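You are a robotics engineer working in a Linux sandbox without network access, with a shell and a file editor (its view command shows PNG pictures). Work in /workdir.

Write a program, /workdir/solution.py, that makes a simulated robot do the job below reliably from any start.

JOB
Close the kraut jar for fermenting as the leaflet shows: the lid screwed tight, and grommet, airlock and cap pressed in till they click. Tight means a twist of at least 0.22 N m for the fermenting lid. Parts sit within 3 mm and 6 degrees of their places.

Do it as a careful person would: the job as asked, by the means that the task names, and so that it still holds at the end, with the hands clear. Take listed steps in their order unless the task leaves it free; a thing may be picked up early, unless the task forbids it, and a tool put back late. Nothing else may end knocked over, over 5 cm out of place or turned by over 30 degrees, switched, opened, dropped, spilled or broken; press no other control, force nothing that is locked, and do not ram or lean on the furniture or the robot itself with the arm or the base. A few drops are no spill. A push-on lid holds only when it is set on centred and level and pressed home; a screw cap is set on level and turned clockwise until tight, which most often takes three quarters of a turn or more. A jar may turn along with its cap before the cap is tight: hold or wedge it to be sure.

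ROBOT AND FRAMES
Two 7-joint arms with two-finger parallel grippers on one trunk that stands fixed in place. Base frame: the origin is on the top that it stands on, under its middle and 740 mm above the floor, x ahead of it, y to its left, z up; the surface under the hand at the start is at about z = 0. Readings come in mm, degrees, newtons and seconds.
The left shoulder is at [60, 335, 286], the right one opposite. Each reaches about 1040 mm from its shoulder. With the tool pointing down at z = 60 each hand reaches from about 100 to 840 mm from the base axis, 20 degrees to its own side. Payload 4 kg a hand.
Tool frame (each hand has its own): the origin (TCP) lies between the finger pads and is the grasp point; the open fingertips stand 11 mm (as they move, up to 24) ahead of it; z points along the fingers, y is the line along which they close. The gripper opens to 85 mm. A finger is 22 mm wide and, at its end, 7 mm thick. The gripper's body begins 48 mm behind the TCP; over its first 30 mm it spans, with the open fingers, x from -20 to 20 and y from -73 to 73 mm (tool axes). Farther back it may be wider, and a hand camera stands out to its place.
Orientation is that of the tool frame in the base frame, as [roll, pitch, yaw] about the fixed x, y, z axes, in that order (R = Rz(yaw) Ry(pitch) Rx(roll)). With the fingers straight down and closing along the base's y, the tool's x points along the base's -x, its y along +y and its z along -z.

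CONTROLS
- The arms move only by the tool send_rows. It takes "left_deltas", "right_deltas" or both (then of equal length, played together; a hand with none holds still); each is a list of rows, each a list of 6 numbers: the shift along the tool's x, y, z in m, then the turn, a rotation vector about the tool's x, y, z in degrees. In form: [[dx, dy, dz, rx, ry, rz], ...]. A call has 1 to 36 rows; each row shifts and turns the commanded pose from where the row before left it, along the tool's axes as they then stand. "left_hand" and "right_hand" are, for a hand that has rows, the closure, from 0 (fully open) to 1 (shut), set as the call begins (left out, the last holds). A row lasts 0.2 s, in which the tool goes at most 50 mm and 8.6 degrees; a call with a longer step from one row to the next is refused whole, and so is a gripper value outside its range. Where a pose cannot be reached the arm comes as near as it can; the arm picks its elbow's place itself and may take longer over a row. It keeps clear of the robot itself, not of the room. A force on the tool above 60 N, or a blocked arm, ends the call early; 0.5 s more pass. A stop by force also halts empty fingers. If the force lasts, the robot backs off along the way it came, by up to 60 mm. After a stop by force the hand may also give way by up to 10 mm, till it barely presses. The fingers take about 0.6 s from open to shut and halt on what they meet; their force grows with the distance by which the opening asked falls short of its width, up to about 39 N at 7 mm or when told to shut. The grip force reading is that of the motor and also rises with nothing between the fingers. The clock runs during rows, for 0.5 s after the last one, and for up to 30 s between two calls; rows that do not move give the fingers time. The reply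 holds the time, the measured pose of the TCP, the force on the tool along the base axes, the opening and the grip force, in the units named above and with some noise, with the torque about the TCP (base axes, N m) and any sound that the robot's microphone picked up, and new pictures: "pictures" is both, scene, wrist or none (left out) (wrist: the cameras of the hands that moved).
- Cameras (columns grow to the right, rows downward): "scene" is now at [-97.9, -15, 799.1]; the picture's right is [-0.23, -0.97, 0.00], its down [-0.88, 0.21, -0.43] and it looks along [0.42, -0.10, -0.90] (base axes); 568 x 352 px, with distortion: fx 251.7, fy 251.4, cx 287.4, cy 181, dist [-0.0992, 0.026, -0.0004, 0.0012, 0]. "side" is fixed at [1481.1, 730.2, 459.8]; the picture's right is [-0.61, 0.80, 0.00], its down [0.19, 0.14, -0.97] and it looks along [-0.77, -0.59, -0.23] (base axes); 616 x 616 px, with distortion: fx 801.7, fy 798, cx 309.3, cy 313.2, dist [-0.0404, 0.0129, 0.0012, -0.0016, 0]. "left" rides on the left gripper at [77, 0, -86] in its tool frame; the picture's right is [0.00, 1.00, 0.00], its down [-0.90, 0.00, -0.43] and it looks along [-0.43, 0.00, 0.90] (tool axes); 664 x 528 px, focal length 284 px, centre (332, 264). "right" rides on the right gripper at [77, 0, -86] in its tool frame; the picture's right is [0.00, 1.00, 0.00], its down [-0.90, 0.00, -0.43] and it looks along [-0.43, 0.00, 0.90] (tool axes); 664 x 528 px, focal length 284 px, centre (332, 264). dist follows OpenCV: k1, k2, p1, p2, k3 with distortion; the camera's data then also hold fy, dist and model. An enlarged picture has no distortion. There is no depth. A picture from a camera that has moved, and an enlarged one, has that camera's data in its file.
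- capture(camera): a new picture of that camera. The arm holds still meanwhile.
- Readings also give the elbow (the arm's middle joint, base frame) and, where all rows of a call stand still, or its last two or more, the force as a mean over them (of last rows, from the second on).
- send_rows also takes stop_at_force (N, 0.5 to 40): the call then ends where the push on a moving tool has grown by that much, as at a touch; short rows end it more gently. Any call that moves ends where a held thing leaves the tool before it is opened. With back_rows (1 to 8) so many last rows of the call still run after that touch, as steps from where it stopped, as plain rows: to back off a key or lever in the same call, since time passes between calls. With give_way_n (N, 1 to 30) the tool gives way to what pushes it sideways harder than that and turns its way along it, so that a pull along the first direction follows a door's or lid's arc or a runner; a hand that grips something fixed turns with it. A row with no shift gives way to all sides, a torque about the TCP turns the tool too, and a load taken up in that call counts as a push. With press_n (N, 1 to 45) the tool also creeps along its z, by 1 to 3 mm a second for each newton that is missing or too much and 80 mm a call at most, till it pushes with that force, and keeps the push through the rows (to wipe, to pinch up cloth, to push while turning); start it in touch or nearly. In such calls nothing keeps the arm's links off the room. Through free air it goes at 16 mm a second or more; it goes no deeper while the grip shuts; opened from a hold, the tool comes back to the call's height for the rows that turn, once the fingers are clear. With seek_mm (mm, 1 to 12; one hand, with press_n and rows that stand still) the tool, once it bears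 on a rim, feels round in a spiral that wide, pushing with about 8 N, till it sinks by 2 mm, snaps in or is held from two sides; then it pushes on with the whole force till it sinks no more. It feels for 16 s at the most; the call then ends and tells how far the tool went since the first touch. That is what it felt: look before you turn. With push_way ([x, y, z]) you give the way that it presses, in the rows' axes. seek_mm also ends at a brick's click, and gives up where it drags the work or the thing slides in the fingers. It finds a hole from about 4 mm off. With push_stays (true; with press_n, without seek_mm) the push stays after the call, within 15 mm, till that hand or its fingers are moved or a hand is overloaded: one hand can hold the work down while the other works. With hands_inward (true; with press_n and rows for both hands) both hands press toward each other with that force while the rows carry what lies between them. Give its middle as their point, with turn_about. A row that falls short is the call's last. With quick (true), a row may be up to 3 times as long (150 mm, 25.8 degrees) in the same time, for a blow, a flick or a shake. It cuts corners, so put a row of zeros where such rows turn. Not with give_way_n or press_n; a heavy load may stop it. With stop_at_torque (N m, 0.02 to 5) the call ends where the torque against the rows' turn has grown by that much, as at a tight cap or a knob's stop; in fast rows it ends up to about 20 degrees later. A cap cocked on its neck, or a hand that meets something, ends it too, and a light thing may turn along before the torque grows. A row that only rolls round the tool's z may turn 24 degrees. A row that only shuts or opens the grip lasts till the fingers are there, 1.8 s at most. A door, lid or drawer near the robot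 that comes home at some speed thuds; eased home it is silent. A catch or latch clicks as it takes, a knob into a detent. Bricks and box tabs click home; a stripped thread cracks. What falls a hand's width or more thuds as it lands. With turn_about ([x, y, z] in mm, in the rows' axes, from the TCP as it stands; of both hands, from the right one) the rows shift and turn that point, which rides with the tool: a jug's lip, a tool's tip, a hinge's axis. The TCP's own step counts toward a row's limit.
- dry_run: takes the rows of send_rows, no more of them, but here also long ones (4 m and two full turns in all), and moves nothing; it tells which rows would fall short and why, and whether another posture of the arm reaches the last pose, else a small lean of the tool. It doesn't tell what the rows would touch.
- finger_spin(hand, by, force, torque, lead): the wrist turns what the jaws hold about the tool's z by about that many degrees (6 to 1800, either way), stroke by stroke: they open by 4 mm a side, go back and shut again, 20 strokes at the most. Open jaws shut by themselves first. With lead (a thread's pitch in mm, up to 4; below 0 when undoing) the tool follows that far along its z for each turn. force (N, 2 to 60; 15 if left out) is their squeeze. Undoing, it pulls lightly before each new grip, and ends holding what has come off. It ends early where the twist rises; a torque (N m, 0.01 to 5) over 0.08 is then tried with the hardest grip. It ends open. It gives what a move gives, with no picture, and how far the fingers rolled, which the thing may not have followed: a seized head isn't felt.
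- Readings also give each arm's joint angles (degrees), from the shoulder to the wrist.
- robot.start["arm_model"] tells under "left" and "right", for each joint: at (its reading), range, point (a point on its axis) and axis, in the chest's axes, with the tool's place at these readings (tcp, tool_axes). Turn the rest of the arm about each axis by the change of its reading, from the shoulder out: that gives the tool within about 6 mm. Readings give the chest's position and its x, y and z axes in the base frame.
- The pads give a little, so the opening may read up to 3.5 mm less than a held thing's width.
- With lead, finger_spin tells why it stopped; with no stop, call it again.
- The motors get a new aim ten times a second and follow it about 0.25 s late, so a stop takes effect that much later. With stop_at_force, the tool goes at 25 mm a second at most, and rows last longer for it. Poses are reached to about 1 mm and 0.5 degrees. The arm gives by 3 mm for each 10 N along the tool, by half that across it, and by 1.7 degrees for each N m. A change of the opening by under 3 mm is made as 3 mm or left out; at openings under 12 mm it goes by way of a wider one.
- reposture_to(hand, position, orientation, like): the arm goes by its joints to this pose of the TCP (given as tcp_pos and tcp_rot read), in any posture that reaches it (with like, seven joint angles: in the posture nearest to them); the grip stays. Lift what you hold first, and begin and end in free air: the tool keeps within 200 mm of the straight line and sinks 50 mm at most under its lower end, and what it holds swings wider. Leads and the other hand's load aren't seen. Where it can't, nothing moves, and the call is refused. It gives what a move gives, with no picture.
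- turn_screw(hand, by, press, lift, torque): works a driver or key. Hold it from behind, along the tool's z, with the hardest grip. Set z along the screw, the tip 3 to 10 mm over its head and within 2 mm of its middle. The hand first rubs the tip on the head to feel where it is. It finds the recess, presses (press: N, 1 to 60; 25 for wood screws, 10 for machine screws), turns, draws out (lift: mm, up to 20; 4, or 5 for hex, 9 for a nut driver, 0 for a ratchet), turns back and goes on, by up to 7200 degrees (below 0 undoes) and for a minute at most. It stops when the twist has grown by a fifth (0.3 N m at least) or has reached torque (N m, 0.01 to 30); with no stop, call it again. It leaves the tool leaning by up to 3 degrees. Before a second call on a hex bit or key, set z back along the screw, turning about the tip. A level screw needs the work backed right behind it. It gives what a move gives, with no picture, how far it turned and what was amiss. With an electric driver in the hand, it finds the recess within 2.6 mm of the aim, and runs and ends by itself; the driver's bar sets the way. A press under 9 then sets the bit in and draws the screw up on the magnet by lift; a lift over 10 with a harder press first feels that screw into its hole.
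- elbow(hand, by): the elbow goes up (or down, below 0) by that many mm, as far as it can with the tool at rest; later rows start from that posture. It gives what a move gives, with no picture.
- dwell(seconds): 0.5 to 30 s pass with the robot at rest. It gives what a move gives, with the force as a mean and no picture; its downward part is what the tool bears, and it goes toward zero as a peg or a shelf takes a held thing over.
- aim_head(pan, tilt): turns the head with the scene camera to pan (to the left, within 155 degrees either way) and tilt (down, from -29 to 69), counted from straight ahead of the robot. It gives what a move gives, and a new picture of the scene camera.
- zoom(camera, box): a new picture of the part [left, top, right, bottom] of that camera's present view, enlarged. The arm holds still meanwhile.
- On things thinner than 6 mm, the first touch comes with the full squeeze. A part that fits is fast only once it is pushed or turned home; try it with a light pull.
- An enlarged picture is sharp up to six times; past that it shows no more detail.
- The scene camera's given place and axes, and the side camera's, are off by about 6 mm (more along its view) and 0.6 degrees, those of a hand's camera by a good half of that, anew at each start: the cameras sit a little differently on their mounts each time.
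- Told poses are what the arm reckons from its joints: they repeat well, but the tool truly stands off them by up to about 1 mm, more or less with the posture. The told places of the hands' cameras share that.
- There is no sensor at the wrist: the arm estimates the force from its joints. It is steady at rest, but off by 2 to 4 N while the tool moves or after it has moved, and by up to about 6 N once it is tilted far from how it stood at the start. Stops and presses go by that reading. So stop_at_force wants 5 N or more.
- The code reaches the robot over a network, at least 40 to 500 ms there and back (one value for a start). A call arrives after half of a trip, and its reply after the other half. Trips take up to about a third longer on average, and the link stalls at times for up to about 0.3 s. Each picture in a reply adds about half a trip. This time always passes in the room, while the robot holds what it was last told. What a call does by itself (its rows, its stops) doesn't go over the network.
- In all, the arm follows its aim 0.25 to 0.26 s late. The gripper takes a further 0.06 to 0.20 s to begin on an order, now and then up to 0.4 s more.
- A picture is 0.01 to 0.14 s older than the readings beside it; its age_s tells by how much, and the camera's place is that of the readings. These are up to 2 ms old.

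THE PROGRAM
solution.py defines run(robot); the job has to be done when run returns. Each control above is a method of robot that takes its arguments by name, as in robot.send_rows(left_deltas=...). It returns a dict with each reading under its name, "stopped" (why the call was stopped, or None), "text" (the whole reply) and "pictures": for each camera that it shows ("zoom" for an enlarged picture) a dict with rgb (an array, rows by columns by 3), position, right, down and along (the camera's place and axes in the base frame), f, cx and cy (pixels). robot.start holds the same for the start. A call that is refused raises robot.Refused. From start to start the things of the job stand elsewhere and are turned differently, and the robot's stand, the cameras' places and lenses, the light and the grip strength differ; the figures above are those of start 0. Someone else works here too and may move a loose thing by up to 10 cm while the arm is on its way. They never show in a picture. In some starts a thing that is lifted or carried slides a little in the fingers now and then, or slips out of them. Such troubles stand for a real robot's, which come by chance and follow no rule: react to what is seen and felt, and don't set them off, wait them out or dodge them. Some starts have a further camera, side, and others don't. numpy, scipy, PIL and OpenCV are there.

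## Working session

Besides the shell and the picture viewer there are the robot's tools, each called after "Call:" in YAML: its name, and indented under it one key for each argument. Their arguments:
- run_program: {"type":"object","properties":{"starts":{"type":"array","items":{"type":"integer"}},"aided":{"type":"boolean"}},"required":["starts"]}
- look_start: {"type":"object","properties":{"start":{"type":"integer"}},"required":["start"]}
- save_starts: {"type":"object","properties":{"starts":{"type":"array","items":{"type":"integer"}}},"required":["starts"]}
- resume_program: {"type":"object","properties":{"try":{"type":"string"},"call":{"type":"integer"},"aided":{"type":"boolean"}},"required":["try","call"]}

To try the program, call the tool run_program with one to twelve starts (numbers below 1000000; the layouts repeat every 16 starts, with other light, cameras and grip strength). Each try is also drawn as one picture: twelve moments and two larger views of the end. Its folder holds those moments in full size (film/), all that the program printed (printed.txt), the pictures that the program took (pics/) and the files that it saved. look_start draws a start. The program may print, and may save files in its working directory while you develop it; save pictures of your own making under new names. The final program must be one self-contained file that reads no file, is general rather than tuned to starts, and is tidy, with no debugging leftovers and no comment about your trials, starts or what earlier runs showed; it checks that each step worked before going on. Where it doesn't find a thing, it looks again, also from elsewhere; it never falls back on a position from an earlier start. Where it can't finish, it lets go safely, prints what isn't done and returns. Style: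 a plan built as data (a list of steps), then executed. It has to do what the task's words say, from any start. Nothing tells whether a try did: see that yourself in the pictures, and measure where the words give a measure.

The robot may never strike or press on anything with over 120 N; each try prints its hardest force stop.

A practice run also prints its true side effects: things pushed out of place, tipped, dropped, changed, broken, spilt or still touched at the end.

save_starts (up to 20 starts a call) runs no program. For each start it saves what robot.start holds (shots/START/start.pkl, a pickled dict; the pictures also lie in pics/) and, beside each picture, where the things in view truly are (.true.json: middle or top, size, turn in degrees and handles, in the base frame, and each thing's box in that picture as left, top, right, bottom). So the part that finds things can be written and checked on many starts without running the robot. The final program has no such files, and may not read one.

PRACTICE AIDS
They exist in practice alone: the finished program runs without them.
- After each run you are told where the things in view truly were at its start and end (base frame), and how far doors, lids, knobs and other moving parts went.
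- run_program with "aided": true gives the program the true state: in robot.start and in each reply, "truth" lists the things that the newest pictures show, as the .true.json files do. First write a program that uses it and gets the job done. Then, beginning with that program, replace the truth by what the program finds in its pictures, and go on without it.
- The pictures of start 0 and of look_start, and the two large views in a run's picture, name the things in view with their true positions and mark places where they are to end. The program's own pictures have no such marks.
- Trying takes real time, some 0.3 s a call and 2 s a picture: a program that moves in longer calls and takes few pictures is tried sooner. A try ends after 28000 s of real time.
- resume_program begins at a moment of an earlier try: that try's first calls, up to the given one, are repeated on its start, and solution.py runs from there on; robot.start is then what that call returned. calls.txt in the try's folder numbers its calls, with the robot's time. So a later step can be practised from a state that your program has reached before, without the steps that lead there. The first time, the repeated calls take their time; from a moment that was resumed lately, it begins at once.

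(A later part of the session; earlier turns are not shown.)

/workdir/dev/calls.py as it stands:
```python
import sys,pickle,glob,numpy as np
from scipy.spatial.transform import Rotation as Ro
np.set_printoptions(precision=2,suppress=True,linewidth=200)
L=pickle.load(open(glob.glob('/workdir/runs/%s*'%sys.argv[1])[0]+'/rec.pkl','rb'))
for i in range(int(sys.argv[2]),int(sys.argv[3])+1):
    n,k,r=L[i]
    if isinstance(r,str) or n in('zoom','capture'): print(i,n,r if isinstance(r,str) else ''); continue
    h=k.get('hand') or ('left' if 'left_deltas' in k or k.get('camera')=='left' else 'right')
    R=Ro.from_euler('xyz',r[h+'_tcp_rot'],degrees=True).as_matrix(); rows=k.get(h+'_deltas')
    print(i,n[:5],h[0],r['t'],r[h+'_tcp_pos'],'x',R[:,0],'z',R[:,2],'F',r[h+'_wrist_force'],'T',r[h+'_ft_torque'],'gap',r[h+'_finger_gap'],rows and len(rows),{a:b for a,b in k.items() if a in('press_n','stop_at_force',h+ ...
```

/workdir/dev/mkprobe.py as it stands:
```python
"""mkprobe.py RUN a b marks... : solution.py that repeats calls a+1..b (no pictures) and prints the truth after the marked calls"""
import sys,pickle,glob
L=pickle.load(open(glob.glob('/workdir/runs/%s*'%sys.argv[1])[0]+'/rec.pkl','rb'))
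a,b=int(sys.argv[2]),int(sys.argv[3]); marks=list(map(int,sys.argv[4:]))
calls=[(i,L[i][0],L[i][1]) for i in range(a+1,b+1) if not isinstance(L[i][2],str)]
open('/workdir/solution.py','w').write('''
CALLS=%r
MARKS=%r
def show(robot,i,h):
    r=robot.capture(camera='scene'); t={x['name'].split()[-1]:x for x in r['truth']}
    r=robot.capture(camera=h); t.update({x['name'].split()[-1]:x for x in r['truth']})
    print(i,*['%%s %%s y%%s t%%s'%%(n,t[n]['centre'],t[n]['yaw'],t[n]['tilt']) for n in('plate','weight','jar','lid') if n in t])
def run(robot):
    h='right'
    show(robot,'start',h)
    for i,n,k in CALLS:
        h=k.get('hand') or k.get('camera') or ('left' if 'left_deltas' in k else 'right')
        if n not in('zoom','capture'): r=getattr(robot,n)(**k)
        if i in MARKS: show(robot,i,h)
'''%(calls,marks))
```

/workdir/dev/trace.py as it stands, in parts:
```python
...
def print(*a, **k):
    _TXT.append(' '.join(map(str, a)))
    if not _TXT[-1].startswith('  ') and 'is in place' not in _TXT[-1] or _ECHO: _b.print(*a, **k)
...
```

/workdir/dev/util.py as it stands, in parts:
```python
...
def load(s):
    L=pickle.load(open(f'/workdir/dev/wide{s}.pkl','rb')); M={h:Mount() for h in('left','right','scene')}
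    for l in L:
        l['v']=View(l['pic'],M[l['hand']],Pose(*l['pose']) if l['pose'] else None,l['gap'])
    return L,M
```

```bash
cd /workdir; python3 dev/calls.py 048_start136 170 215 | cut -c1-420; echo; grep -n -i "finger_spin" runs/048_start136/trace.txt | cut -c1-1200; cat runs/048_start136/printed.txt | tail -40
```

```text
170 zoom 
171 send_ r 381.6 [738.7, -146.6, 129.6] x [ 0.97  0.26 -0.  ] z [-0.  0. -1.] F [-1.1, 0.4, -0.2] T [0.02, -0.22, 0.12] gap 64.4 1 {}  
172 send_ r 385.7 [737.9, -146.6, 44.0] x [ 0.97  0.26 -0.  ] z [-0.  0. -1.] F [-1.2, -0.3, -0.3] T [0.14, -0.18, 0.22] gap 64.0 17 {'stop_at_force': 8}  
173 send_ r 387.3 [737.9, -146.5, 44.3] x [ 0.97  0.26 -0.  ] z [-0.  0. -1.] F [-1.1, -0.3, 0.0] T [0.1, -0.11, 0.18] gap 46.4 1 {'right_hand': 1.0}  
174 send_ r 388.7 [737.9, -147.1, 128.9] x [ 0.97  0.26 -0.  ] z [-0.  0. -1.] F [-0.4, 0.7, -1.6] T [-0.02, -0.06, 0.02] gap 46.4 3 {}  
175 repos r 390.8 [646.7, -77.2, 182.5] x [ 0.91  0.42 -0.  ] z [-0.  0. -1.] F [-0.2, -0.6, -1.5] T [0.32, -0.25, -0.05] gap 46.4 None {}  
176 repos r 392.7 [524.1, -45.8, 216.8] x [ 0.82  0.57 -0.  ] z [-0.  0. -1.] F [-0.9, 0.2, -1.3] T [0.15, -0.28, -0.04] gap 46.4 None {}  
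177 repos r 394.7 [387.8, -59.9, 227.6] x [0.7  0.71 0.01] z [ 0.    0.01 -1.  ] F [0.7, -0.4, -1.5] T [0.29, -0.02, 0.07] gap 46.4 None {}  
178 zoom 
179 send_ r 396.4 [345.3, -102.5, 207.7] x [0.7  0.71 0.01] z [ 0.    0.01 -1.  ] F [-1.0, 0.9, -2.1] T [0.02, 0.0, -0.06] gap 46.4 3 {}  
180 zoom 
181 send_ r 398.1 [387.7, -59.1, 204.3] x [0.7  0.71 0.  ] z [-0.  0. -1.] F [-1.9, -0.2, -1.6] T [-0.16, -0.42, 0.08] gap 46.4 3 {}  
182 send_ r 399.4 [388.0, -59.3, 190.6] x [0.7  0.71 0.  ] z [-0.    0.01 -1.  ] F [0.4, 0.6, -1.1] T [0.13, -0.07, 0.19] gap 46.4 3 {'stop_at_force': 8}  
183 zoom 
184 send_ r 400.9 [388.1, -59.2, 188.2] x [0.7  0.71 0.  ] z [-0.    0.01 -1.  ] F [-0.8, 1.1, -0.3] T [-0.14, -0.27, 0.22] gap 46.4 2 {'stop_at_force': 8}  
185 send_ r 402.9 [388.1, -59.2, 174.5] x [0.7  0.71 0.  ] z [-0.    0.01 -1.  ] F [-0.4, 0.4, -0.1] T [0.05, -0.16, 0.07] gap 46.4 7 {'stop_at_force': 6}  
186 send_ r 404.1 [388.1, -59.3, 174.5] x [0.7  0.71 0.  ] z [-0.    0.01 -1.  ] F [-0.2, 0.5, 0.6] T [-0.04, -0.04, 0.06] gap 56.4 1 {'right_hand': 0.3364705882352942}  
187 send_ r 405.1 [387.9, -59.5, 227.9] x [0.7  0.71 0.01] z [ 0.    0.01 -1.  ] F [-0.2, -1.0, -0.7] T [0.36, -0.22, -0.18] gap 56.4 2 {}  
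188 send_ r 406.4 [387.8, -59.6, 227.5] x [0.7  0.71 0.  ] z [-0.  0. -1.] F [-0.3, -1.0, -1.1] T [0.34, -0.22, -0.18] gap 85.2 1 {'right_hand': 0.0}  
189 repos r 408.2 [387.6, -58.9, 226.3] x [0.86 0.5  0.  ] z [ 0. -0. -1.] F [-1.1, 0.1, -0.5] T [0.06, -0.26, -0.02] gap 85.2 None {}  
190 zoom 
191 repos r 413.9 [387.8, -58.8, 225.8] x [-0.5   0.87  0.  ] z [-0. -0. -1.] F [-0.1, -0.1, -0.8] T [0.14, -0.03, 0.14] gap 85.2 None {}  
192 zoom 
193 repos r 419.2 [388.6, -58.9, 218.4] x [ 0.7   0.71 -0.  ] z [-0. -0. -1.] F [-0.5, 0.2, -0.6] T [0.01, -0.18, 0.07] gap 85.2 None {}  
194 send_ r 420.3 [388.1, -59.0, 218.2] x [ 0.71  0.7  -0.  ] z [-0. -0. -1.] F [-0.1, -0.1, -1.7] T [0.13, -0.09, 0.01] gap 60.4 1 {'right_hand': 0.2941176470588235}  
195 send_ r 422.8 [388.5, -58.9, 173.3] x [ 0.71  0.7  -0.  ] z [-0. -0. -1.] F [-1.2, 0.4, 0.2] T [0.0, -0.24, 0.24] gap 60.4 9 {'stop_at_force': 8}  
196 finge r 455.9 [388.5, -59.0, 169.7] x [-0.17 -0.99  0.  ] z [ 0. -0. -1.] F [-0.7, 1.1, -1.2] T [0.07, -0.32, 0.09] gap 68.4 None {}  the twist at the wrist rose to the torque asked for
197 send_ r 457.0 [388.5, -59.1, 169.7] x [-0.17 -0.99  0.  ] z [ 0. -0. -1.] F [-0.7, 1.2, -1.1] T [0.05, -0.32, 0.09] gap 60.4 1 {'right_hand': 0.2941176470588235}  
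198 send_ r 458.1 [388.3, -58.9, 220.2] x [-0.17 -0.99  0.  ] z [ 0. -0. -1.] F [-1.4, -0.9, -1.3] T [0.27, -0.21, 0.09] gap 60.4 2 {}  
199 send_ r 459.5 [388.5, -59.1, 219.8] x [-0.17 -0.99  0.  ] z [ 0. -0. -1.] F [-1.5, -0.8, -1.0] T [0.23, -0.21, 0.07] gap 85.2 1 {'right_hand': 0.0}  
200 repos r 462.4 [388.4, -59.2, 220.3] x [-0. -1.  0.] z [-0. -0. -1.] F [-0.9, 1.0, -0.5] T [-0.07, -0.16, -0.15] gap 85.2 None {}  
201 zoom 
202 repos r 468.2 [388.2, -58.9, 219.9] x [ 1. -0.  0.] z [ 0. -0. -1.] F [-0.8, -0.2, 0.4] T [0.04, -0.17, 0.15] gap 85.2 None {}  
203 zoom 
204 send_ r 470.9 [388.2, -58.9, 219.9] x [ 1. -0.  0.] z [ 0. -0. -1.] F [-0.6, -0.4, 0.5] T [0.05, -0.13, 0.15] gap 46.4 1 {'right_hand': 0.45882352941176474}  
205 repos r 472.3 [386.7, -57.9, 280.3] x [ 1. -0.  0.] z [ 0. -0. -1.] F [-0.5, -0.1, -0.4] T [-0.05, -0.26, 0.05] gap 46.4 None {}  
206 repos r 475.0 [227.7, 30.3, 120.6] x [0.5  0.87 0.  ] z [ 0.  0. -1.] F [-0.1, -0.3, -0.5] T [0.22, -0.2, 0.11] gap 46.4 None {}  
207 zoom 
208 send_ r 476.2 [226.6, 30.5, 120.6] x [0.5  0.87 0.  ] z [ 0.  0. -1.] F [-0.8, 0.3, -1.0] T [0.09, -0.25, -0.1] gap 46.4 1 {}  
209 send_ r 480.3 [227.0, 30.5, 35.7] x [0.5  0.87 0.  ] z [ 0.  0. -1.] F [-1.0, -0.4, -1.1] T [0.12, -0.25, 0.26] gap 46.4 17 {'stop_at_force': 8}  
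210 send_ r 481.6 [226.9, 30.3, 35.8] x [0.5  0.87 0.  ] z [ 0.  0. -1.] F [-0.5, -0.3, -0.2] T [-0.03, -0.14, 0.13] gap 17.6 1 {'right_hand': 1.0}  
211 send_ r 483.0 [226.5, 30.4, 121.1] x [0.5  0.87 0.  ] z [ 0.  0. -1.] F [0.1, 0.5, -0.7] T [0.06, -0.07, -0.16] gap 17.6 3 {}  
212 repos r 484.6 [225.2, 31.3, 182.5] x [0.5  0.87 0.  ] z [ 0.  0. -1.] F [-0.4, -0.2, -2.2] T [0.11, -0.37, -0.19] gap 17.6 None {}  
213 repos r 486.8 [388.0, -59.7, 241.0] x [ 0.87  0.5  -0.  ] z [-0.  0. -1.] F [-0.9, 0.6, -2.0] T [-0.02, 0.01, 0.02] gap 17.6 None {}  
214 zoom 
215 send_ r 488.4 [335.8, -90.4, 222.1] x [0.86 0.5  0.01] z [ 0.  0. -1.] F [0.2, -0.1, -0.1] T [0.21, 0.0, 0.03] gap 17.6 3 {}  

58:     #196 finger_spin [388.5, -59.0, 169.7] F [-0.7, 1.1, -1.2] gap 68.4  362.0 the twist at the wrist rose to the torque asked for
cap: the fingers shut to 0 mm and not on the cap
cap: it is no longer where it was
cap: it stands on a rim
cap: it stands on a rim
the jar is closed
calls 410 robot t 828.8 cpu 61 heard [(236, 'snap'), (287, 'snap'), (400, 'snap')]
```

```bash
cd /workdir; python3 - <<'E'
import pickle,glob
L=pickle.load(open('runs/048_start136/rec.pkl','rb'))
print(L[196][2]['text'])
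L=pickle.load(open('runs/048_start137/rec.pkl','rb'))
for l in L:
    if l[0]=='finger_spin': print(l[2]['text'])
E
ls runs/048_start136; tail -30 runs/048_start136/*.txt | cut -c1-300 | tail -80
```

```text
t: 455.9
left_tcp_pos: [300.8, 285.4, 400.4]
left_tcp_rot: [179.9, 0.2, -10.1]
left_wrist_force: [0.0, -1.2, -0.3]
left_mean force: [0.06, -1.27, -0.45]
left_ft_torque: [0.05, 0.0, -0.09]
left_finger_gap: 85.2
left_grip_force: 0.2
left_joint angles: [10.3, -9.3, 0.2, 97.7, 0.0, 91.8, 0.0]
left_elbow: [-6.0, 347.2, 701.0]
right_tcp_pos: [388.5, -59.0, 169.7]
right_tcp_rot: [-179.9, -0.2, -99.8]
right_wrist_force: [-0.7, 1.1, -1.2]
right_mean force: [-0.6, 1.24, -1.13]
right_ft_torque: [0.07, -0.32, 0.09]
right_finger_gap: 68.4
right_grip_force: 0.0
right_joint angles: [68.7, 28.4, 41.9, 103.5, -22.0, 56.7, -117.6]
right_elbow: [141.2, -143.1, 654.0]
chest position: [-0.1, -0.0, 286.0]
chest axes: [[1.0, 0.0, 0.0], [0.0, 1.0, 0.0], [0.0, 0.0, 1.0]]
head pan, tilt: [0.0, 57.9]
fingers rolled: 362.0
strokes: 4
stopped: the twist at the wrist rose to the torque asked for
t: 517.0
left_tcp_pos: [440.3, -10.0, 168.1]
left_tcp_rot: [179.7, 0.2, 179.3]
left_wrist_force: [-1.3, -1.3, 0.9]
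left_mean force: [-1.04, -0.9, 0.82]
left_ft_torque: [0.23, -0.18, -0.01]
left_finger_gap: 68.3
left_grip_force: 0.0
left_joint angles: [19.3, 40.5, -39.4, 84.3, 27.5, 65.1, 117.0]
left_elbow: [317.0, 247.0, 608.0]
right_tcp_pos: [300.4, -286.7, 399.8]
right_tcp_rot: [-180.0, 0.0, 9.9]
right_wrist_force: [1.1, 0.5, -0.6]
right_mean force: [1.06, 0.35, -0.74]
right_ft_torque: [0.14, 0.29, 0.1]
right_finger_gap: 56.4
right_grip_force: 0.0
right_joint angles: [11.0, -9.6, 0.8, 98.0, 0.2, 91.6, -0.3]
right_elbow: [-7.1, -349.0, 701.1]
chest position: [-0.0, -0.1, 285.8]
chest axes: [[1.0, 0.0, 0.0], [0.0, 1.0, 0.0], [0.0, 0.0, 1.0]]
head pan, tilt: [0.0, 58.0]
fingers rolled: 522.0
strokes: 5
stopped: the twist at the wrist rose to the torque asked for
calls.txt
film
film.png
pics
printed.txt
rec.pkl
solution.py
trace.txttail: option used in invalid context -- 3
```

```bash
cd /workdir; cat > solution.py <<'E'
def show(robot, label, r=None):
    c = robot.capture(camera='right')
    t = {x['name'].split()[-1]: x for x in c['truth']}
    c2 = robot.capture(camera='scene')
    t.update({x['name'].split()[-1]: x for x in c2['truth']})
    print(label, *['%s %s y%s t%s' % (n, t[n]['centre'], t[n]['yaw'], t[n]['tilt']) for n in ('jar', 'seal', 'lid', 'plate') if n in t], sep='\n   ')
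    if r: print('   ', r['stopped'], r.get('fingers rolled'), r.get('heard'), r['right_tcp_pos'], r['right_finger_gap'], r['t'])
def run(robot):
    show(robot, 'start')
    for i in range(3):
        r = robot.finger_spin(hand='right', by=360, force=30, torque=0.45, lead=4)
        show(robot, 'spin %d' % i, r)
E
```

```text
(no output)
```

Call:
resume_program:
  try: "048_start136"
  call: 196
  aided: true

```text
start 136: the program ran to its end; ended at 511 s after 11 calls; force stops 0; side effects: none; picture: runs/049_start136/film.png
truly, at the start (base frame, mm): stemmed press plate middle [463.0, 46.0, 20.0], turned -153.0 degrees; stoneware weight middle [512.0, -49.0, 13.0], turned 139.0 degrees; lip seal middle [656.0, 103.0, 6.0], turned -82.0 degrees; airlock bell middle [483.0, -127.0, 16.0], turned -52.0 degrees; fermenting lid middle [738.0, -147.0, 19.0], turned 36.0 degrees; rubber grommet middle [227.0, 30.0, 10.0], turned -104.0 degrees; airlock cup middle [400.0, 151.0, 19.0], turned -99.0 degrees; airlock cap middle [125.0, -40.0, 7.0], turned 16.0 degrees; square kraut jar middle [388.0, -60.0, 68.0], turned 180.0 degrees; fermenting jar leaflet middle [630.0, -360.0, 133.0], turned 179.0 degrees; airlock block middle [228.0, -110.0, 12.0], turned 180.0 degrees
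truly, at the end (base frame, mm): stemmed press plate middle [388.0, -59.0, 105.0], turned -156.0 degrees; stoneware weight middle [388.0, -58.0, 102.0], turned 118.0 degrees; lip seal middle [388.0, -60.0, 132.0], turned -110.0 degrees; airlock bell middle [483.0, -127.0, 16.0], turned -52.0 degrees; fermenting lid middle [388.0, -60.0, 141.0], turned -107.0 degrees; rubber grommet middle [227.0, 30.0, 10.0], turned -104.0 degrees; airlock cup middle [400.0, 151.0, 19.0], turned -99.0 degrees; airlock cap middle [125.0, -40.0, 7.0], turned 16.0 degrees; square kraut jar middle [388.0, -60.0, 68.0], turned 178.0 degrees; airlock block middle [228.0, -110.0, 12.0], turned 180.0 degrees; fermenting jar leaflet middle [630.0, -360.0, 133.0], turned 179.0 degrees
start
   jar [388.0, -60.0, 68.0] y178.0 t0
   seal [388.0, -60.0, 133.0] y-101.0 t1
   lid [388.0, -60.0, 143.0] y57.0 t0
   plate [388.0, -59.0, 105.0] y-156.0 t0
spin 0
   jar [388.0, -60.0, 68.0] y178.0 t0
   seal [388.0, -60.0, 133.0] y-103.0 t1
   lid [388.0, -60.0, 143.0] y54.0 t0
   plate [388.0, -59.0, 105.0] y-156.0 t0
    the twist at the wrist rose to the torque asked for 2.0 None [388.6, -58.8, 170.0] 69.2 468.9
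spin 1
   jar [388.0, -60.0, 68.0] y178.0 t0
   seal [388.0, -59.0, 133.0] y-110.0 t1
   lid [388.0, -60.0, 143.0] y48.0 t0
   plate [388.0, -59.0, 105.0] y-156.0 t0
    the twist at the wrist rose to the torque asked for 2.0 None [388.8, -58.9, 170.0] 68.8 482.0
spin 2
   jar [388.0, -60.0, 68.0] y178.0 t0
   seal [388.0, -60.0, 132.0] y-110.0 t0
   lid [388.0, -60.0, 141.0] y-107.0 t0
   plate [388.0, -59.0, 105.0] y-156.0 t0
    the twist at the wrist rose to the torque asked for 164.0 None [388.4, -59.6, 169.0] 68.0 510.6
```

```bash
cd /workdir; sed -n 25,62p runs/048_start136/trace.txt | cut -c1-220; for d in runs/04[478]_start*; do echo $d; awk '/grip seal|grip lip seal/{f=1} /grip lid|grip fermenting/{f=0} f' $d/trace.txt | grep -E "press|inspect seal" | awk '{ if ($3=="press") printf "%s:%s ", $4, $0 ~ /\]/ ? gensub(/.*\[ *[-0-9.]+ +[-0-9.]+ +([-0-9.]+) *\] F.*/,"\\1","g") : ""; else printf "| %s ", $0 }'; echo; done 2>&1 | cut -c1-400 | head -20
```

```text
  #82 t229 measure left plate 0.92 [389.3 -59.7  84.4] tilt 0.1 change [-0.1 -0.3 -0.1]
  #85 t232 in hand weight 0.92 slid [ 0.1  0.1 -0.5] tipped [ 0. -0.  0.] gap 41.6 seat [0.3 0.4 0. ]
  #94 t248 inspect weight 0.88 [385.4 -63.1  88. ] tilt 0.2 from jar [-3.5 -4.3]
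the weight is in place
  #99 t256 inspect plate 0.87 [386.1 -62.4  84.5] tilt 0.2 from jar [-2.8 -3.6]
  #110 t274 inspect plate 0.81 [389.  -57.4  84.4] tilt 0.2 from jar [0.2 1.4]
the plate is in place
  #110 t274 plan seal left cost 2 lean 0 open 29 [24. 53. -0. 60.  0. 68. 21.]
  #114 t281 measure left seal 0.98 [656.9 104.1   0. ] tilt 0.0 change [-0.5  0.5  0. ]
  #117 t288 grip seal 10.4 37.9 [631.6  78.8  27.6] [ -0.  -35.6  27.6]
  #121 t293 in hand seal 0.92 slid [-1.2 -1.2  0.9] tipped [ 0.  0. -0.] gap 10.4
  #124 t295 in hand seal 0.91 slid [ 0.1  0.  -0.2] tipped [ 0. -0.  0.] gap 10.4
     #126 send_rows [357.6, -78.1, 159.3] F [-0.5, 0.5, 1.0] gap 10.4   stopped in row 9 (left hand): the force on the tool changed by as much as was asked; the c
  #133 t310 inspect seal 0.86 [388.6 -59.1 131.5] tilt 0.2 from jar [-0.2 -0.2]
     #137 send_rows [389.0, -59.4, 160.7] F [0.4, 0.4, 1.1] gap 66.8   stopped in row 9 (left hand): the force on the tool changed by as much as was asked; the c
     #138 send_rows press 9 [389.0, -59.3, 160.4] F [1.0, -0.8, 9.2] gap 67.6   
     #139 send_rows press 18 [388.5, -59.0, 154.2] F [2.2, -1.1, 15.3] gap 68.4   
     #140 send_rows press 27 [388.7, -58.9, 153.8] F [1.9, -0.7, 27.7] gap 70.4   
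     #141 send_rows press 16.2 [388.3, -59.1, 154.4] F [2.0, -0.7, 16.8] gap 68.8   
     #142 send_rows press 6 [388.6, -59.1, 155.0] F [2.8, -1.2, 5.6] gap 67.2   
     #143 send_rows [387.6, -57.2, 194.1] F [-0.1, -0.8, -0.5] gap 66.8   stopped in row 2 (left hand): the held thing left the tool; the commanded pose is now the 
  #149 t340 inspect seal 0.90 [388.4 -58.7 125.5] tilt 0.6 from jar [-0.5  0.1]
the seal is in place
  #154 t348 inspect plate 0.80 [389.2 -57.4  84.6] tilt 0.2 from jar [0.3 1.4]
  #165 t368 inspect plate 0.80 [388.9 -57.9  84.8] tilt 0.1 from jar [0.  0.9]
the plate is in place
  #165 t368 plan lid right cost 15 lean 0 open 64 [15. 68. -0. 24.  0. 89. -0.]
  #170 t380 measure right lid 0.88 [ 738.2 -146.6    0. ] tilt 0.0 change [-0.3  0.5  0. ]
  #173 t387 grip lid 46.4 37.4 [ 737.9 -146.5   44.3] [ 0.3  0.1 44.3]
  #178 t395 in hand lid 0.85 slid [-0.1 -0.2  0.6] tipped [-0.  0. -0.] gap 46.4
  #180 t396 measure right seal 0.88 [387.8 -59.2 126.5] tilt 0.6 change [0.1 0.4 1.1]
  #183 t399 in hand lid 0.84 slid [-0.3 -0.2 -0.5] tipped [-0.  0. -0.] gap 46.4 seat [0. 0. 0.]
  #192 t414 inspect lid 0.88 [388.1 -58.9 127.9] tilt 0.2 from jar [-0.   0.8]
     #196 finger_spin [388.5, -59.0, 169.7] F [-0.7, 1.1, -1.2] gap 68.4  362.0 the twist at the wrist rose to the torque asked for
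  #203 t468 inspect lid 0.89 [387.9 -59.4 123.3] tilt 0.2 from jar [-0.2  0.3]
the lid is in place
  #203 t468 plan grommet right cost 2 lean 0 open 46 [ 65.  26.  -0. 111.  -0.  42.  -5.]
  #207 t475 measure right grommet 0.88 [226.6  30.5   0. ] tilt 0.0 change [-1.1  0.2  0. ]
runs/044_start104
|   #124 t284 inspect seal 0.69 [387.7 -59.8 132.8] tilt 0.5 from jar [ 0.4 -1.1] 9:     #129 send_rows press 9 [388.1, -60.0, 159.9] F [-0.8, 0.7, 9.1] gap 67.6    18:     #130 send_rows press 18 [387.8, -59.6, 154.6] F [0.1, 0.4, 15.7] gap 68.0    27:     #131 send_rows press 27 [387.6, -59.5, 154.4] F [-0.4, 1.1, 28.4] gap 68.7    16.2:     #132 send_rows press 16.2 [387.7, -59.5, 154.9] F [1.2
runs/044_start115
|   #122 t278 inspect seal 0.69 [332.1 -37.4 131.2] tilt 0.8 from jar [-0.1 -1. ] 9:     #127 send_rows press 9 [331.9, -36.9, 155.1] F [1.2, 1.2, 10.2] gap 68.1    18:     #128 send_rows press 18 [331.6, -36.9, 154.1] F [0.8, 1.1, 19.5] gap 69.2    10.799999999999999:     #129 send_rows press 10.799999999999999 [331.6, -37.0, 154.6] F [1.0, 0.6, 10.8] gap 68.1    6:     #130 send_rows press 6 [33
runs/044_start116
|   #156 t378 inspect seal 0.93 [439.7 -61.4 133.4] tilt 0.4 from jar [ 0.9 -0.3] 9:     #161 send_rows press 9 [439.7, -60.9, 159.5] F [-0.2, -0.5, 9.1] gap 68.0    18:     #162 send_rows press 18 [439.8, -62.0, 154.0] F [1.6, -1.0, 13.4] gap 68.0    27:     #163 send_rows press 27 [439.4, -62.0, 153.3] F [0.0, -1.0, 26.9] gap 69.2    16.2:     #164 send_rows press 16.2 [439.4, -61.7, 153.8] F [1
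runs/044_start117
|   #131 t312 inspect seal 0.89 [439.5 -10.4 133. ] tilt 0.9 from jar [ 0.  -0.4] 9:     #136 send_rows press 9 [439.6, -11.2, 159.6] F [1.4, -1.6, 7.6] gap 67.5    18:     #137 send_rows press 18 [437.3, -10.2, 152.5] F [-0.5, -2.2, 16.5] gap 65.6    27:     #138 send_rows press 27 [437.7, -10.0, 151.4] F [0.2, -1.0, 26.4] gap 68.8    16.2:     #139 send_rows press 16.2 [437.5, -9.9, 152.2] F [-1
runs/044_start118
|   #154 t342 inspect seal 0.95 [438.3  -9.4 132.7] tilt 0.1 from jar [ 0.2 -0.1] 9:     #159 send_rows press 9 [438.6, -9.8, 160.5] F [-1.1, 1.9, 9.1] gap 67.6    18:     #160 send_rows press 18 [437.8, -9.2, 153.8] F [1.3, 0.0, 14.4] gap 68.4    27:     #161 send_rows press 27 [437.9, -8.8, 153.7] F [-0.6, 1.1, 29.3] gap 68.4    16.2:     #162 send_rows press 16.2 [437.7, -9.1, 154.0] F [1.7, -1
runs/044_start119
|   #121 t284 inspect seal 0.87 [438.8 -10.3 132. ] tilt 0.9 from jar [0.8 0.5] 9:     #126 send_rows press 9 [437.7, -11.0, 155.4] F [1.5, -0.5, 4.4] gap 67.6    18:     #127 send_rows press 18 [437.9, -10.7, 153.9] F [-0.7, -1.6, 19.4] gap 69.3    10.799999999999999:     #128 send_rows press 10.799999999999999 [438.1, -10.7, 154.4] F [0.0, -1.2, 11.5] gap 68.4    6:     #129 send_rows press 6 [4
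runs/044_start120
|   #153 t346 inspect seal 0.79 [387.6 -59.1 130.4] tilt 0.7 from jar [-0.3 -0.6] 9:     #158 send_rows press 9 [387.3, -59.4, 159.5] F [-1.0, 0.2, 8.9] gap 67.6    18:     #159 send_rows press 18 [387.5, -59.1, 154.3] F [1.8, -2.6, 15.9] gap 68.1    27:     #160 send_rows press 27 [387.4, -59.0, 154.0] F [1.5, -1.1, 27.7] gap 68.8    16.2:     #161 send_rows press 16.2 [387.4, -59.1, 154.6] F [2.
runs/044_start98
|   #131 t309 inspect seal 0.80 [ 402.9 -107.8  133.9] tilt 0.2 from jar [-0.2 -0.8] 9:     #137 send_rows press 9 [403.2, -107.4, 157.5] F [1.3, -0.7, 8.1] gap 67.2    18:     #138 send_rows press 18 [402.9, -107.6, 154.7] F [2.0, -3.0, 17.3] gap 68.2    27:     #139 send_rows press 27 [402.7, -107.4, 154.1] F [0.7, -1.1, 27.3] gap 69.6    16.2:     #140 send_rows press 16.2 [402.9, -107.4, 154.8
runs/047_start121
|   #123 t311 inspect seal 0.93 [437.3 -10.8 131.9] tilt 0.8 from jar [0.5 0.3] 9:     #128 send_rows press 9 [437.4, -10.9, 158.4] F [-0.6, -1.1, 9.1] gap 67.6    18:     #129 send_rows press 18 [436.9, -11.1, 154.3] F [1.3, 0.3, 18.1] gap 68.5    27:     #130 send_rows press 27 [436.7, -11.1, 154.2] F [0.9, 0.0, 28.2] gap 68.5    16.2:     #131 send_rows press 16.2 [436.9, -11.1, 154.7] F [-0.1,
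runs/047_start122
|   #121 t279 inspect seal 0.93 [438.2 -10.1 133.2] tilt 0.4 from jar [-0.   0.1] 9:     #126 send_rows press 9 [437.9, -9.7, 159.4] F [-0.4, -0.4, 8.1] gap 67.6    18:     #127 send_rows press 18 [439.9, -12.9, 153.7] F [2.7, -3.7, 16.7] gap 71.6    27:     #128 send_rows press 27 [439.9, -13.0, 153.3] F [2.5, -5.4, 28.7] gap 71.6    16.2:     #129 send_rows press 16.2 [439.7, -12.8, 153.6] F [2.
```

```bash
cd /workdir; ls runs/048_start136/film runs/048_start136/pics | head -40; python3 dev/calls.py 048_start136 116 150 | cut -c1-200
```

```text
runs/048_start136/film:
00_0s.png
01_26s.png
02_67s.png
03_95s.png
04_123s.png
05_183s.png
06_262s.png
07_327s.png
08_414s.png
09_537s.png
10_735s.png
11_829s.png

runs/048_start136/pics:
000_left.json
000_left.png
000_right.json
000_right.png
000_scene.json
000_scene.png
000_side.json
000_side.png
007_right.json
007_right.png
012_left.json
012_left.png
013_scene.json
013_scene.png
016_right.json
016_right.png
019_right.json
019_right.png
022_right.json
022_right.png
025_right.json
025_right.png
030_left.json
030_left.png
033_left.json
116 send_ l 286.3 [631.7, 78.8, 27.8] x [ 0.71 -0.71 -0.  ] z [-0.  0. -1.] F [0.2, -0.4, 0.4] T [-0.07, -0.02, 0.01] gap 28.8 17 {'stop_at_force': 8}  
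117 send_ l 287.6 [631.6, 78.8, 27.6] x [ 0.71 -0.71 -0.  ] z [-0.  0. -1.] F [0.2, -0.5, 0.4] T [-0.06, -0.06, 0.01] gap 10.4 1 {'left_hand': 1.0}  
118 send_ l 288.9 [631.7, 79.2, 112.6] x [ 0.71 -0.71 -0.  ] z [-0.  0. -1.] F [-0.3, 0.2, -0.4] T [-0.24, 0.02, -0.09] gap 10.4 3 {}  
119 repos l 290.4 [631.9, 77.8, 173.6] x [ 0.71 -0.71 -0.  ] z [-0.  0. -1.] F [0.0, 0.0, -0.4] T [-0.09, 0.1, -0.26] gap 10.4 None {}  
120 repos l 292.6 [357.9, -76.9, 208.1] x [ 0.5  -0.87 -0.  ] z [-0.  0. -1.] F [-0.1, -0.6, -1.2] T [-0.04, -0.05, -0.12] gap 10.4 None {}  
121 zoom 
122 send_ l 293.8 [357.4, -78.1, 185.4] x [ 0.5  -0.87 -0.  ] z [-0.  0. -1.] F [-1.0, -0.2, -0.9] T [-0.01, -0.11, -0.13] gap 10.4 1 {}  
123 send_ l 295.1 [357.6, -78.1, 171.2] x [ 0.5  -0.87 -0.  ] z [-0.  0. -1.] F [-0.5, 0.4, 0.5] T [-0.16, -0.08, -0.02] gap 10.4 3 {'stop_at_force': 8}  
124 zoom 
125 send_ l 296.6 [357.9, -78.1, 168.8] x [ 0.5  -0.87 -0.  ] z [-0.  0. -1.] F [-0.8, 0.8, 0.6] T [-0.25, 0.01, -0.04] gap 10.4 2 {'stop_at_force': 8}  
126 send_ l 299.0 [357.6, -78.1, 159.3] x [ 0.5  -0.87 -0.  ] z [ 0.  0. -1.] F [-0.5, 0.5, 1.0] T [-0.32, -0.01, 0.12] gap 10.4 9 {'stop_at_force': 6}  stopped in row 9 (left hand): the force on the 
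127 send_ l 300.3 [357.6, -78.1, 159.3] x [ 0.5  -0.87 -0.  ] z [ 0.  0. -1.] F [-0.3, 0.6, 0.6] T [-0.31, 0.02, 0.1] gap 20.4 1 {'left_hand': 0.7552941176470588}  
128 send_ l 301.4 [357.1, -77.7, 209.5] x [ 0.5  -0.87 -0.  ] z [-0. -0. -1.] F [0.3, -0.1, -1.1] T [-0.15, 0.12, -0.17] gap 20.4 2 {}  
129 send_ l 302.9 [357.2, -77.8, 209.0] x [ 0.5  -0.87 -0.  ] z [-0.  0. -1.] F [0.2, -0.2, -0.9] T [-0.14, 0.1, -0.15] gap 84.8 1 {'left_hand': 0.0}  
130 repos l 304.1 [389.5, -58.7, 203.4] x [ 0.5  -0.87 -0.  ] z [-0.  0. -1.] F [0.1, -0.8, -0.3] T [-0.24, -0.12, -0.02] gap 84.8 None {}  
131 zoom 
132 repos l 309.8 [388.6, -58.8, 204.2] x [0.87 0.5  0.  ] z [ 0. -0. -1.] F [0.5, -0.6, -0.6] T [-0.04, 0.09, -0.12] gap 84.8 None {}  
133 zoom 
134 repos l 315.0 [388.5, -59.4, 199.6] x [ 0.71 -0.71  0.  ] z [ 0.  0. -1.] F [-0.3, -0.6, -0.3] T [-0.01, -0.01, -0.13] gap 84.8 None {}  
135 send_ l 316.1 [388.8, -59.3, 200.4] x [ 0.71 -0.71  0.  ] z [ 0.  0. -1.] F [0.0, -0.7, -0.3] T [0.01, 0.1, -0.18] gap 66.8 1 {'left_hand': 0.21176470588235297}  
136 send_ l 318.2 [388.9, -59.1, 168.7] x [ 0.71 -0.71 -0.  ] z [ 0.  0. -1.] F [0.6, -0.6, 0.1] T [-0.11, 0.29, 0.01] gap 66.8 7 {'stop_at_force': 8}  
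137 send_ l 320.6 [389.0, -59.4, 160.7] x [ 0.71 -0.71 -0.  ] z [ 0.  0. -1.] F [0.4, 0.4, 1.1] T [-0.08, 0.17, -0.04] gap 66.8 9 {'stop_at_force': 8}  stopped in row 9 (left hand): the force on the t
138 send_ l 322.3 [389.0, -59.3, 160.4] x [ 0.71 -0.71  0.01] z [ 0. -0. -1.] F [1.0, -0.8, 9.2] T [-0.08, 0.21, -0.03] gap 67.6 5 {'press_n': 9}  
139 send_ l 324.0 [388.5, -59.0, 154.2] x [ 0.71 -0.71  0.01] z [ 0.01 -0.01 -1.  ] F [2.2, -1.1, 15.3] T [-0.05, 0.1, 0.09] gap 68.4 5 {'press_n': 18}  
140 send_ l 325.7 [388.7, -58.9, 153.8] x [ 0.71 -0.71  0.02] z [ 0.01 -0.01 -1.  ] F [1.9, -0.7, 27.7] T [0.0, 0.18, 0.1] gap 70.4 5 {'press_n': 27}  
141 send_ l 327.4 [388.3, -59.1, 154.4] x [ 0.71 -0.71  0.01] z [ 0.01 -0.01 -1.  ] F [2.0, -0.7, 16.8] T [-0.04, 0.09, 0.1] gap 68.8 5 {'press_n': 16.2}  
142 send_ l 329.1 [388.6, -59.1, 155.0] x [ 0.71 -0.71  0.01] z [ 0.01 -0.   -1.  ] F [2.8, -1.2, 5.6] T [-0.12, 0.09, 0.1] gap 67.2 5 {'press_n': 6}  
143 send_ l 330.1 [387.6, -57.2, 194.1] x [ 0.71 -0.71  0.  ] z [ 0.  0. -1.] F [-0.1, -0.8, -0.5] T [-0.08, 0.06, -0.31] gap 66.8 2 {}  stopped in row 2 (left hand): the held thing left the tool; 
144 send_ l 331.0 [388.2, -58.8, 200.2] x [ 0.71 -0.71  0.  ] z [ 0.  0. -1.] F [0.6, -0.7, -0.2] T [-0.01, 0.25, -0.23] gap 66.8 1 {}  
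145 send_ l 332.1 [388.3, -58.9, 200.1] x [ 0.71 -0.71  0.  ] z [ 0.  0. -1.] F [0.7, -0.4, -0.1] T [-0.05, 0.26, -0.24] gap 84.8 1 {'left_hand': 0.0}  
146 repos l 333.9 [388.3, -59.4, 197.7] x [ 0.5  -0.87  0.  ] z [ 0.  0. -1.] F [0.7, -0.7, 0.0] T [-0.03, 0.1, -0.03] gap 84.8 None {}  
147 zoom 
148 repos l 339.6 [388.8, -59.2, 197.7] x [0.87 0.5  0.  ] z [ 0. -0. -1.] F [0.8, -0.2, -0.7] T [-0.11, 0.18, -0.11] gap 84.8 None {}  
149 zoom 
150 send_ l 340.9 [388.9, -59.2, 197.6] x [0.87 0.5  0.  ] z [ 0. -0. -1.] F [1.0, -0.1, -0.8] T [-0.13, 0.2, -0.11] gap 84.8 1 {'left_hand': 0.0}  
```

Call:
resume_program:
  try: "048_start136"
  call: 195
  aided: true

```text
start 136: the program ran to its end; ended at 484 s after 11 calls; force stops 0; side effects: none; picture: runs/050_start136/film.png
truly, at the start (base frame, mm): stemmed press plate middle [463.0, 46.0, 20.0], turned -153.0 degrees; stoneware weight middle [512.0, -49.0, 13.0], turned 139.0 degrees; lip seal middle [656.0, 103.0, 6.0], turned -82.0 degrees; airlock bell middle [483.0, -127.0, 16.0], turned -52.0 degrees; fermenting lid middle [738.0, -147.0, 19.0], turned 36.0 degrees; rubber grommet middle [227.0, 30.0, 10.0], turned -104.0 degrees; airlock cup middle [400.0, 151.0, 19.0], turned -99.0 degrees; airlock cap middle [125.0, -40.0, 7.0], turned 16.0 degrees; square kraut jar middle [388.0, -60.0, 68.0], turned 180.0 degrees; fermenting jar leaflet middle [630.0, -360.0, 133.0], turned 179.0 degrees; airlock block middle [228.0, -110.0, 12.0], turned 180.0 degrees
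truly, at the end (base frame, mm): stemmed press plate middle [388.0, -60.0, 105.0], turned -156.0 degrees; stoneware weight middle [389.0, -59.0, 102.0], turned 118.0 degrees; lip seal middle [388.0, -60.0, 133.0], turned -105.0 degrees; airlock bell middle [483.0, -127.0, 16.0], turned -52.0 degrees; fermenting lid middle [388.0, -60.0, 143.0], turned 52.0 degrees; rubber grommet middle [227.0, 30.0, 10.0], turned -104.0 degrees; airlock cup middle [400.0, 151.0, 19.0], turned -99.0 degrees; airlock cap middle [125.0, -40.0, 7.0], turned 16.0 degrees; square kraut jar middle [388.0, -60.0, 68.0], turned 178.0 degrees; airlock block middle [228.0, -110.0, 12.0], turned 180.0 degrees; fermenting jar leaflet middle [630.0, -360.0, 133.0], turned 179.0 degrees
start
   jar [388.0, -59.0, 68.0] y-180.0 t0
   seal [389.0, -59.0, 133.0] y-97.0 t1
   lid [388.0, -59.0, 147.0] y72.0 t0
   plate [388.0, -58.0, 105.0] y-154.0 t0
spin 0
   jar [388.0, -59.0, 68.0] y-180.0 t0
   seal [388.0, -59.0, 133.0] y-97.0 t1
   lid [388.0, -59.0, 143.0] y72.0 t0
   plate [388.0, -59.0, 105.0] y-154.0 t0
    None 360.0 None [388.1, -59.2, 169.9] 68.0 447.5
spin 1
   jar [388.0, -60.0, 68.0] y178.0 t0
   seal [388.0, -60.0, 133.0] y-100.0 t1
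   lid [388.0, -60.0, 143.0] y57.0 t0
   plate [388.0, -59.0, 105.0] y-156.0 t0
    the twist at the wrist rose to the torque asked for 11.0 None [388.6, -59.5, 169.6] 68.8 460.9
spin 2
   jar [388.0, -60.0, 68.0] y178.0 t0
   seal [388.0, -60.0, 133.0] y-105.0 t1
   lid [388.0, -60.0, 143.0] y52.0 t0
   plate [388.0, -60.0, 105.0] y-156.0 t0
    the twist at the wrist rose to the torque asked for 1.0 None [388.0, -59.7, 170.1] 67.6 483.6
```

```bash
cd /workdir; python3 - <<'E'
import pickle
L=pickle.load(open('runs/048_start136/rec.pkl','rb'))
print(L[140][1])
k=L[140][1]
open('solution.py','w').write('''
K=%r
def show(robot, label, r=None):
    c = robot.capture(camera='left')
    t = {x['name'].split()[-1]: x for x in c['truth']}
    print(label, *['%%s %%s y%%s t%%s' %% (n, t[n]['centre'], t[n]['yaw'], t[n]['tilt']) for n in ('jar', 'seal', 'plate') if n in t])
    if r: print('   ', r['stopped'], r.get('heard'), r['left_tcp_pos'], r['left_tcp_rot'], r['left_finger_gap'], r['left_wrist_force'])
def run(robot):
    show(robot, 'start')
    for f in (32, 36, 41, 45, 45, 27, 16, 6):
        r = robot.send_rows(**dict(K, press_n=f))
        show(robot, 'press %%d' %% f, r)
''' % k)
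E
```

```text
{'left_deltas': [[0.0, 0.0, 0.0, 0.0, 0.0, 0.0], [0.0, 0.0, 0.0, 0.0, 0.0, 0.0], [0.0, 0.0, 0.0, 0.0, 0.0, 0.0], [0.0, 0.0, 0.0, 0.0, 0.0, 0.0], [0.0, 0.0, 0.0, 0.0, 0.0, 0.0]], 'press_n': 27, 'push_way': [-0.2400225919089263, -0.018226336197612214, 0.9705961858786241]}
```

Call:
resume_program:
  try: "048_start136"
  call: 140
  aided: true

```text
start 136: the program ran to its end; ended at 342 s after 17 calls; force stops 0; side effects: kraut seal is still touched; picture: runs/051_start136/film.png
truly, at the start (base frame, mm): stemmed press plate middle [463.0, 46.0, 20.0], turned -153.0 degrees; stoneware weight middle [512.0, -49.0, 13.0], turned 139.0 degrees; lip seal middle [656.0, 103.0, 6.0], turned -82.0 degrees; airlock bell middle [483.0, -127.0, 16.0], turned -52.0 degrees; fermenting lid middle [738.0, -147.0, 19.0], turned 36.0 degrees; rubber grommet middle [227.0, 30.0, 10.0], turned -104.0 degrees; airlock cup middle [400.0, 151.0, 19.0], turned -99.0 degrees; airlock cap middle [125.0, -40.0, 7.0], turned 16.0 degrees; square kraut jar middle [388.0, -60.0, 68.0], turned 180.0 degrees; fermenting jar leaflet middle [630.0, -360.0, 133.0], turned 179.0 degrees; airlock block middle [228.0, -110.0, 12.0], turned 180.0 degrees
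truly, at the end (base frame, mm): stemmed press plate middle [388.0, -58.0, 105.0], turned -154.0 degrees; stoneware weight middle [389.0, -58.0, 102.0], turned 119.0 degrees; lip seal middle [388.0, -60.0, 132.0], turned -97.0 degrees; airlock bell middle [483.0, -127.0, 16.0], turned -52.0 degrees; fermenting lid middle [738.0, -147.0, 19.0], turned 36.0 degrees; rubber grommet middle [227.0, 30.0, 10.0], turned -104.0 degrees; airlock cup middle [400.0, 151.0, 19.0], turned -99.0 degrees; airlock cap middle [125.0, -40.0, 7.0], turned 16.0 degrees; square kraut jar middle [388.0, -60.0, 68.0], turned -180.0 degrees; airlock block middle [228.0, -110.0, 12.0], turned 180.0 degrees; fermenting jar leaflet middle [630.0, -360.0, 133.0], turned 179.0 degrees
start jar [388.0, -60.0, 68.0] y-180.0 t0 seal [388.0, -60.0, 132.0] y-97.0 t0 plate [388.0, -59.0, 105.0] y-154.0 t0
press 32 jar [388.0, -60.0, 68.0] y-180.0 t0 seal [388.0, -60.0, 132.0] y-97.0 t0 plate [388.0, -59.0, 105.0] y-154.0 t0
    None None [388.5, -59.1, 153.5] [-179.9, -1.2, -45.0] 71.2 [1.6, 0.3, 32.6]
press 36 jar [388.0, -60.0, 68.0] y-180.0 t0 seal [388.0, -60.0, 132.0] y-97.0 t0 plate [388.0, -59.0, 105.0] y-154.0 t0
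    None None [388.5, -58.8, 152.9] [-180.0, -1.3, -45.0] 72.0 [0.8, 0.7, 37.6]
press 41 jar [388.0, -60.0, 68.0] y-180.0 t0 seal [388.0, -60.0, 132.0] y-97.0 t0 plate [388.0, -59.0, 105.0] y-154.0 t0
    None None [388.2, -59.0, 152.6] [-179.8, -1.5, -45.0] 72.8 [0.7, 1.3, 42.2]
press 45 jar [388.0, -60.0, 68.0] y-180.0 t0 seal [388.0, -60.0, 132.0] y-97.0 t0 plate [388.0, -59.0, 105.0] y-154.0 t0
    None None [388.5, -58.9, 152.2] [180.0, -1.6, -45.0] 73.6 [0.2, 1.6, 47.2]
press 45 jar [388.0, -60.0, 68.0] y-180.0 t0 seal [388.0, -60.0, 132.0] y-97.0 t0 plate [388.0, -59.0, 105.0] y-154.0 t0
    None None [388.6, -58.8, 152.2] [180.0, -1.6, -45.0] 73.6 [0.0, 1.7, 47.0]
press 27 jar [388.0, -60.0, 68.0] y-180.0 t0 seal [388.0, -60.0, 132.0] y-97.0 t0 plate [388.0, -59.0, 105.0] y-154.0 t0
    None None [388.8, -58.6, 153.6] [179.9, -1.1, -45.0] 70.4 [1.4, -0.5, 28.2]
press 16 jar [388.0, -60.0, 68.0] y-180.0 t0 seal [388.0, -60.0, 132.0] y-97.0 t0 plate [388.0, -59.0, 105.0] y-154.0 t0
    None None [388.6, -58.8, 154.6] [-179.9, -0.7, -45.0] 68.4 [2.4, -1.1, 15.5]
press 6 jar [388.0, -60.0, 68.0] y-180.0 t0 seal [388.0, -60.0, 132.0] y-97.0 t0 plate [388.0, -58.0, 105.0] y-154.0 t0
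    None None [388.7, -59.1, 155.1] [-179.9, -0.4, -45.0] 67.2 [2.4, -1.1, 5.7]
```

```bash
cd /workdir; sed -i "s/for n in('plate','weight','jar','lid')/for n in('seal','jar','lid')/" dev/mkprobe.py; python3 dev/mkprobe.py 048_start136 140 195 142 144 149 158 165 185 186 187 195; head -c 300 solution.py
```

```text
CALLS=[(141, 'send_rows', {'left_deltas': [[0.0, 0.0, 0.0, 0.0, 0.0, 0.0], [0.0, 0.0, 0.0, 0.0, 0.0, 0.0], [0.0, 0.0, 0.0, 0.0, 0.0, 0.0], [0.0, 0.0, 0.0, 0.0, 0.0, 0.0], [0.0, 0.0, 0.0, 0.0, 0.0, 0.0]], 'press_n': 16.2, 'push_way': [-0.2400310703245284, -0.018123188928454093, 0.9705960206501595]})
```

Call:
resume_program:
  try: "048_start136"
  call: 140
  aided: true

```text
start 136: the program ran to its end; ended at 424 s after 63 calls; force stops 1, the hardest at 102 N; side effects: none; picture: runs/052_start136/film.png
truly, at the start (base frame, mm): stemmed press plate middle [463.0, 46.0, 20.0], turned -153.0 degrees; stoneware weight middle [512.0, -49.0, 13.0], turned 139.0 degrees; lip seal middle [656.0, 103.0, 6.0], turned -82.0 degrees; airlock bell middle [483.0, -127.0, 16.0], turned -52.0 degrees; fermenting lid middle [738.0, -147.0, 19.0], turned 36.0 degrees; rubber grommet middle [227.0, 30.0, 10.0], turned -104.0 degrees; airlock cup middle [400.0, 151.0, 19.0], turned -99.0 degrees; airlock cap middle [125.0, -40.0, 7.0], turned 16.0 degrees; square kraut jar middle [388.0, -60.0, 68.0], turned 180.0 degrees; fermenting jar leaflet middle [630.0, -360.0, 133.0], turned 179.0 degrees; airlock block middle [228.0, -110.0, 12.0], turned 180.0 degrees
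truly, at the end (base frame, mm): stemmed press plate middle [386.0, -56.0, 105.0], turned -160.0 degrees; stoneware weight middle [387.0, -55.0, 102.0], turned 113.0 degrees; lip seal middle [388.0, -52.0, 139.0], turned -89.0 degrees; airlock bell middle [483.0, -127.0, 16.0], turned -52.0 degrees; fermenting lid middle [374.0, -296.0, 19.0], turned -68.0 degrees; rubber grommet middle [227.0, 30.0, 10.0], turned -104.0 degrees; airlock cup middle [400.0, 151.0, 19.0], turned -99.0 degrees; airlock cap middle [125.0, -40.0, 7.0], turned 16.0 degrees; square kraut jar middle [388.0, -60.0, 68.0], turned 179.0 degrees; airlock block middle [228.0, -110.0, 12.0], turned 180.0 degrees; fermenting jar leaflet middle [630.0, -360.0, 133.0], turned 179.0 degrees
start seal [388.0, -60.0, 132.0] y-97.0 t0 jar [388.0, -60.0, 68.0] y-180.0 t0 lid [738.0, -147.0, 19.0] y36.0 t0
142 seal [388.0, -60.0, 132.0] y-97.0 t0 jar [388.0, -60.0, 68.0] y-180.0 t0 lid [738.0, -147.0, 19.0] y36.0 t0
144 seal [388.0, -60.0, 132.0] y-97.0 t0 jar [388.0, -60.0, 68.0] y-180.0 t0 lid [738.0, -147.0, 19.0] y36.0 t0
149 seal [388.0, -60.0, 132.0] y-97.0 t0 jar [388.0, -60.0, 68.0] y-180.0 t0 lid [738.0, -147.0, 19.0] y36.0 t0
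158 seal [387.0, -55.0, 140.0] y-95.0 t37 jar [389.0, -61.0, 68.0] y-180.0 t0 lid [738.0, -147.0, 19.0] y36.0 t0
165 seal [387.0, -52.0, 143.0] y-95.0 t37 jar [389.0, -61.0, 68.0] y-180.0 t0 lid [738.0, -147.0, 19.0] y36.0 t0
185 seal [388.0, -47.0, 141.0] y-91.0 t0 jar [388.0, -60.0, 68.0] y179.0 t0 lid [388.0, -59.0, 166.0] y66.0 t1
186 seal [388.0, -48.0, 141.0] y-91.0 t2 jar [388.0, -60.0, 68.0] y179.0 t0 lid [387.0, -64.0, 161.0] y66.0 t14
187 seal [388.0, -52.0, 139.0] y-89.0 t18 jar [388.0, -60.0, 68.0] y179.0 t0 lid [374.0, -296.0, 19.0] y-68.0 t180
195 seal [388.0, -52.0, 139.0] y-89.0 t18 jar [388.0, -60.0, 68.0] y179.0 t0 lid [374.0, -296.0, 19.0] y-68.0 t180
```

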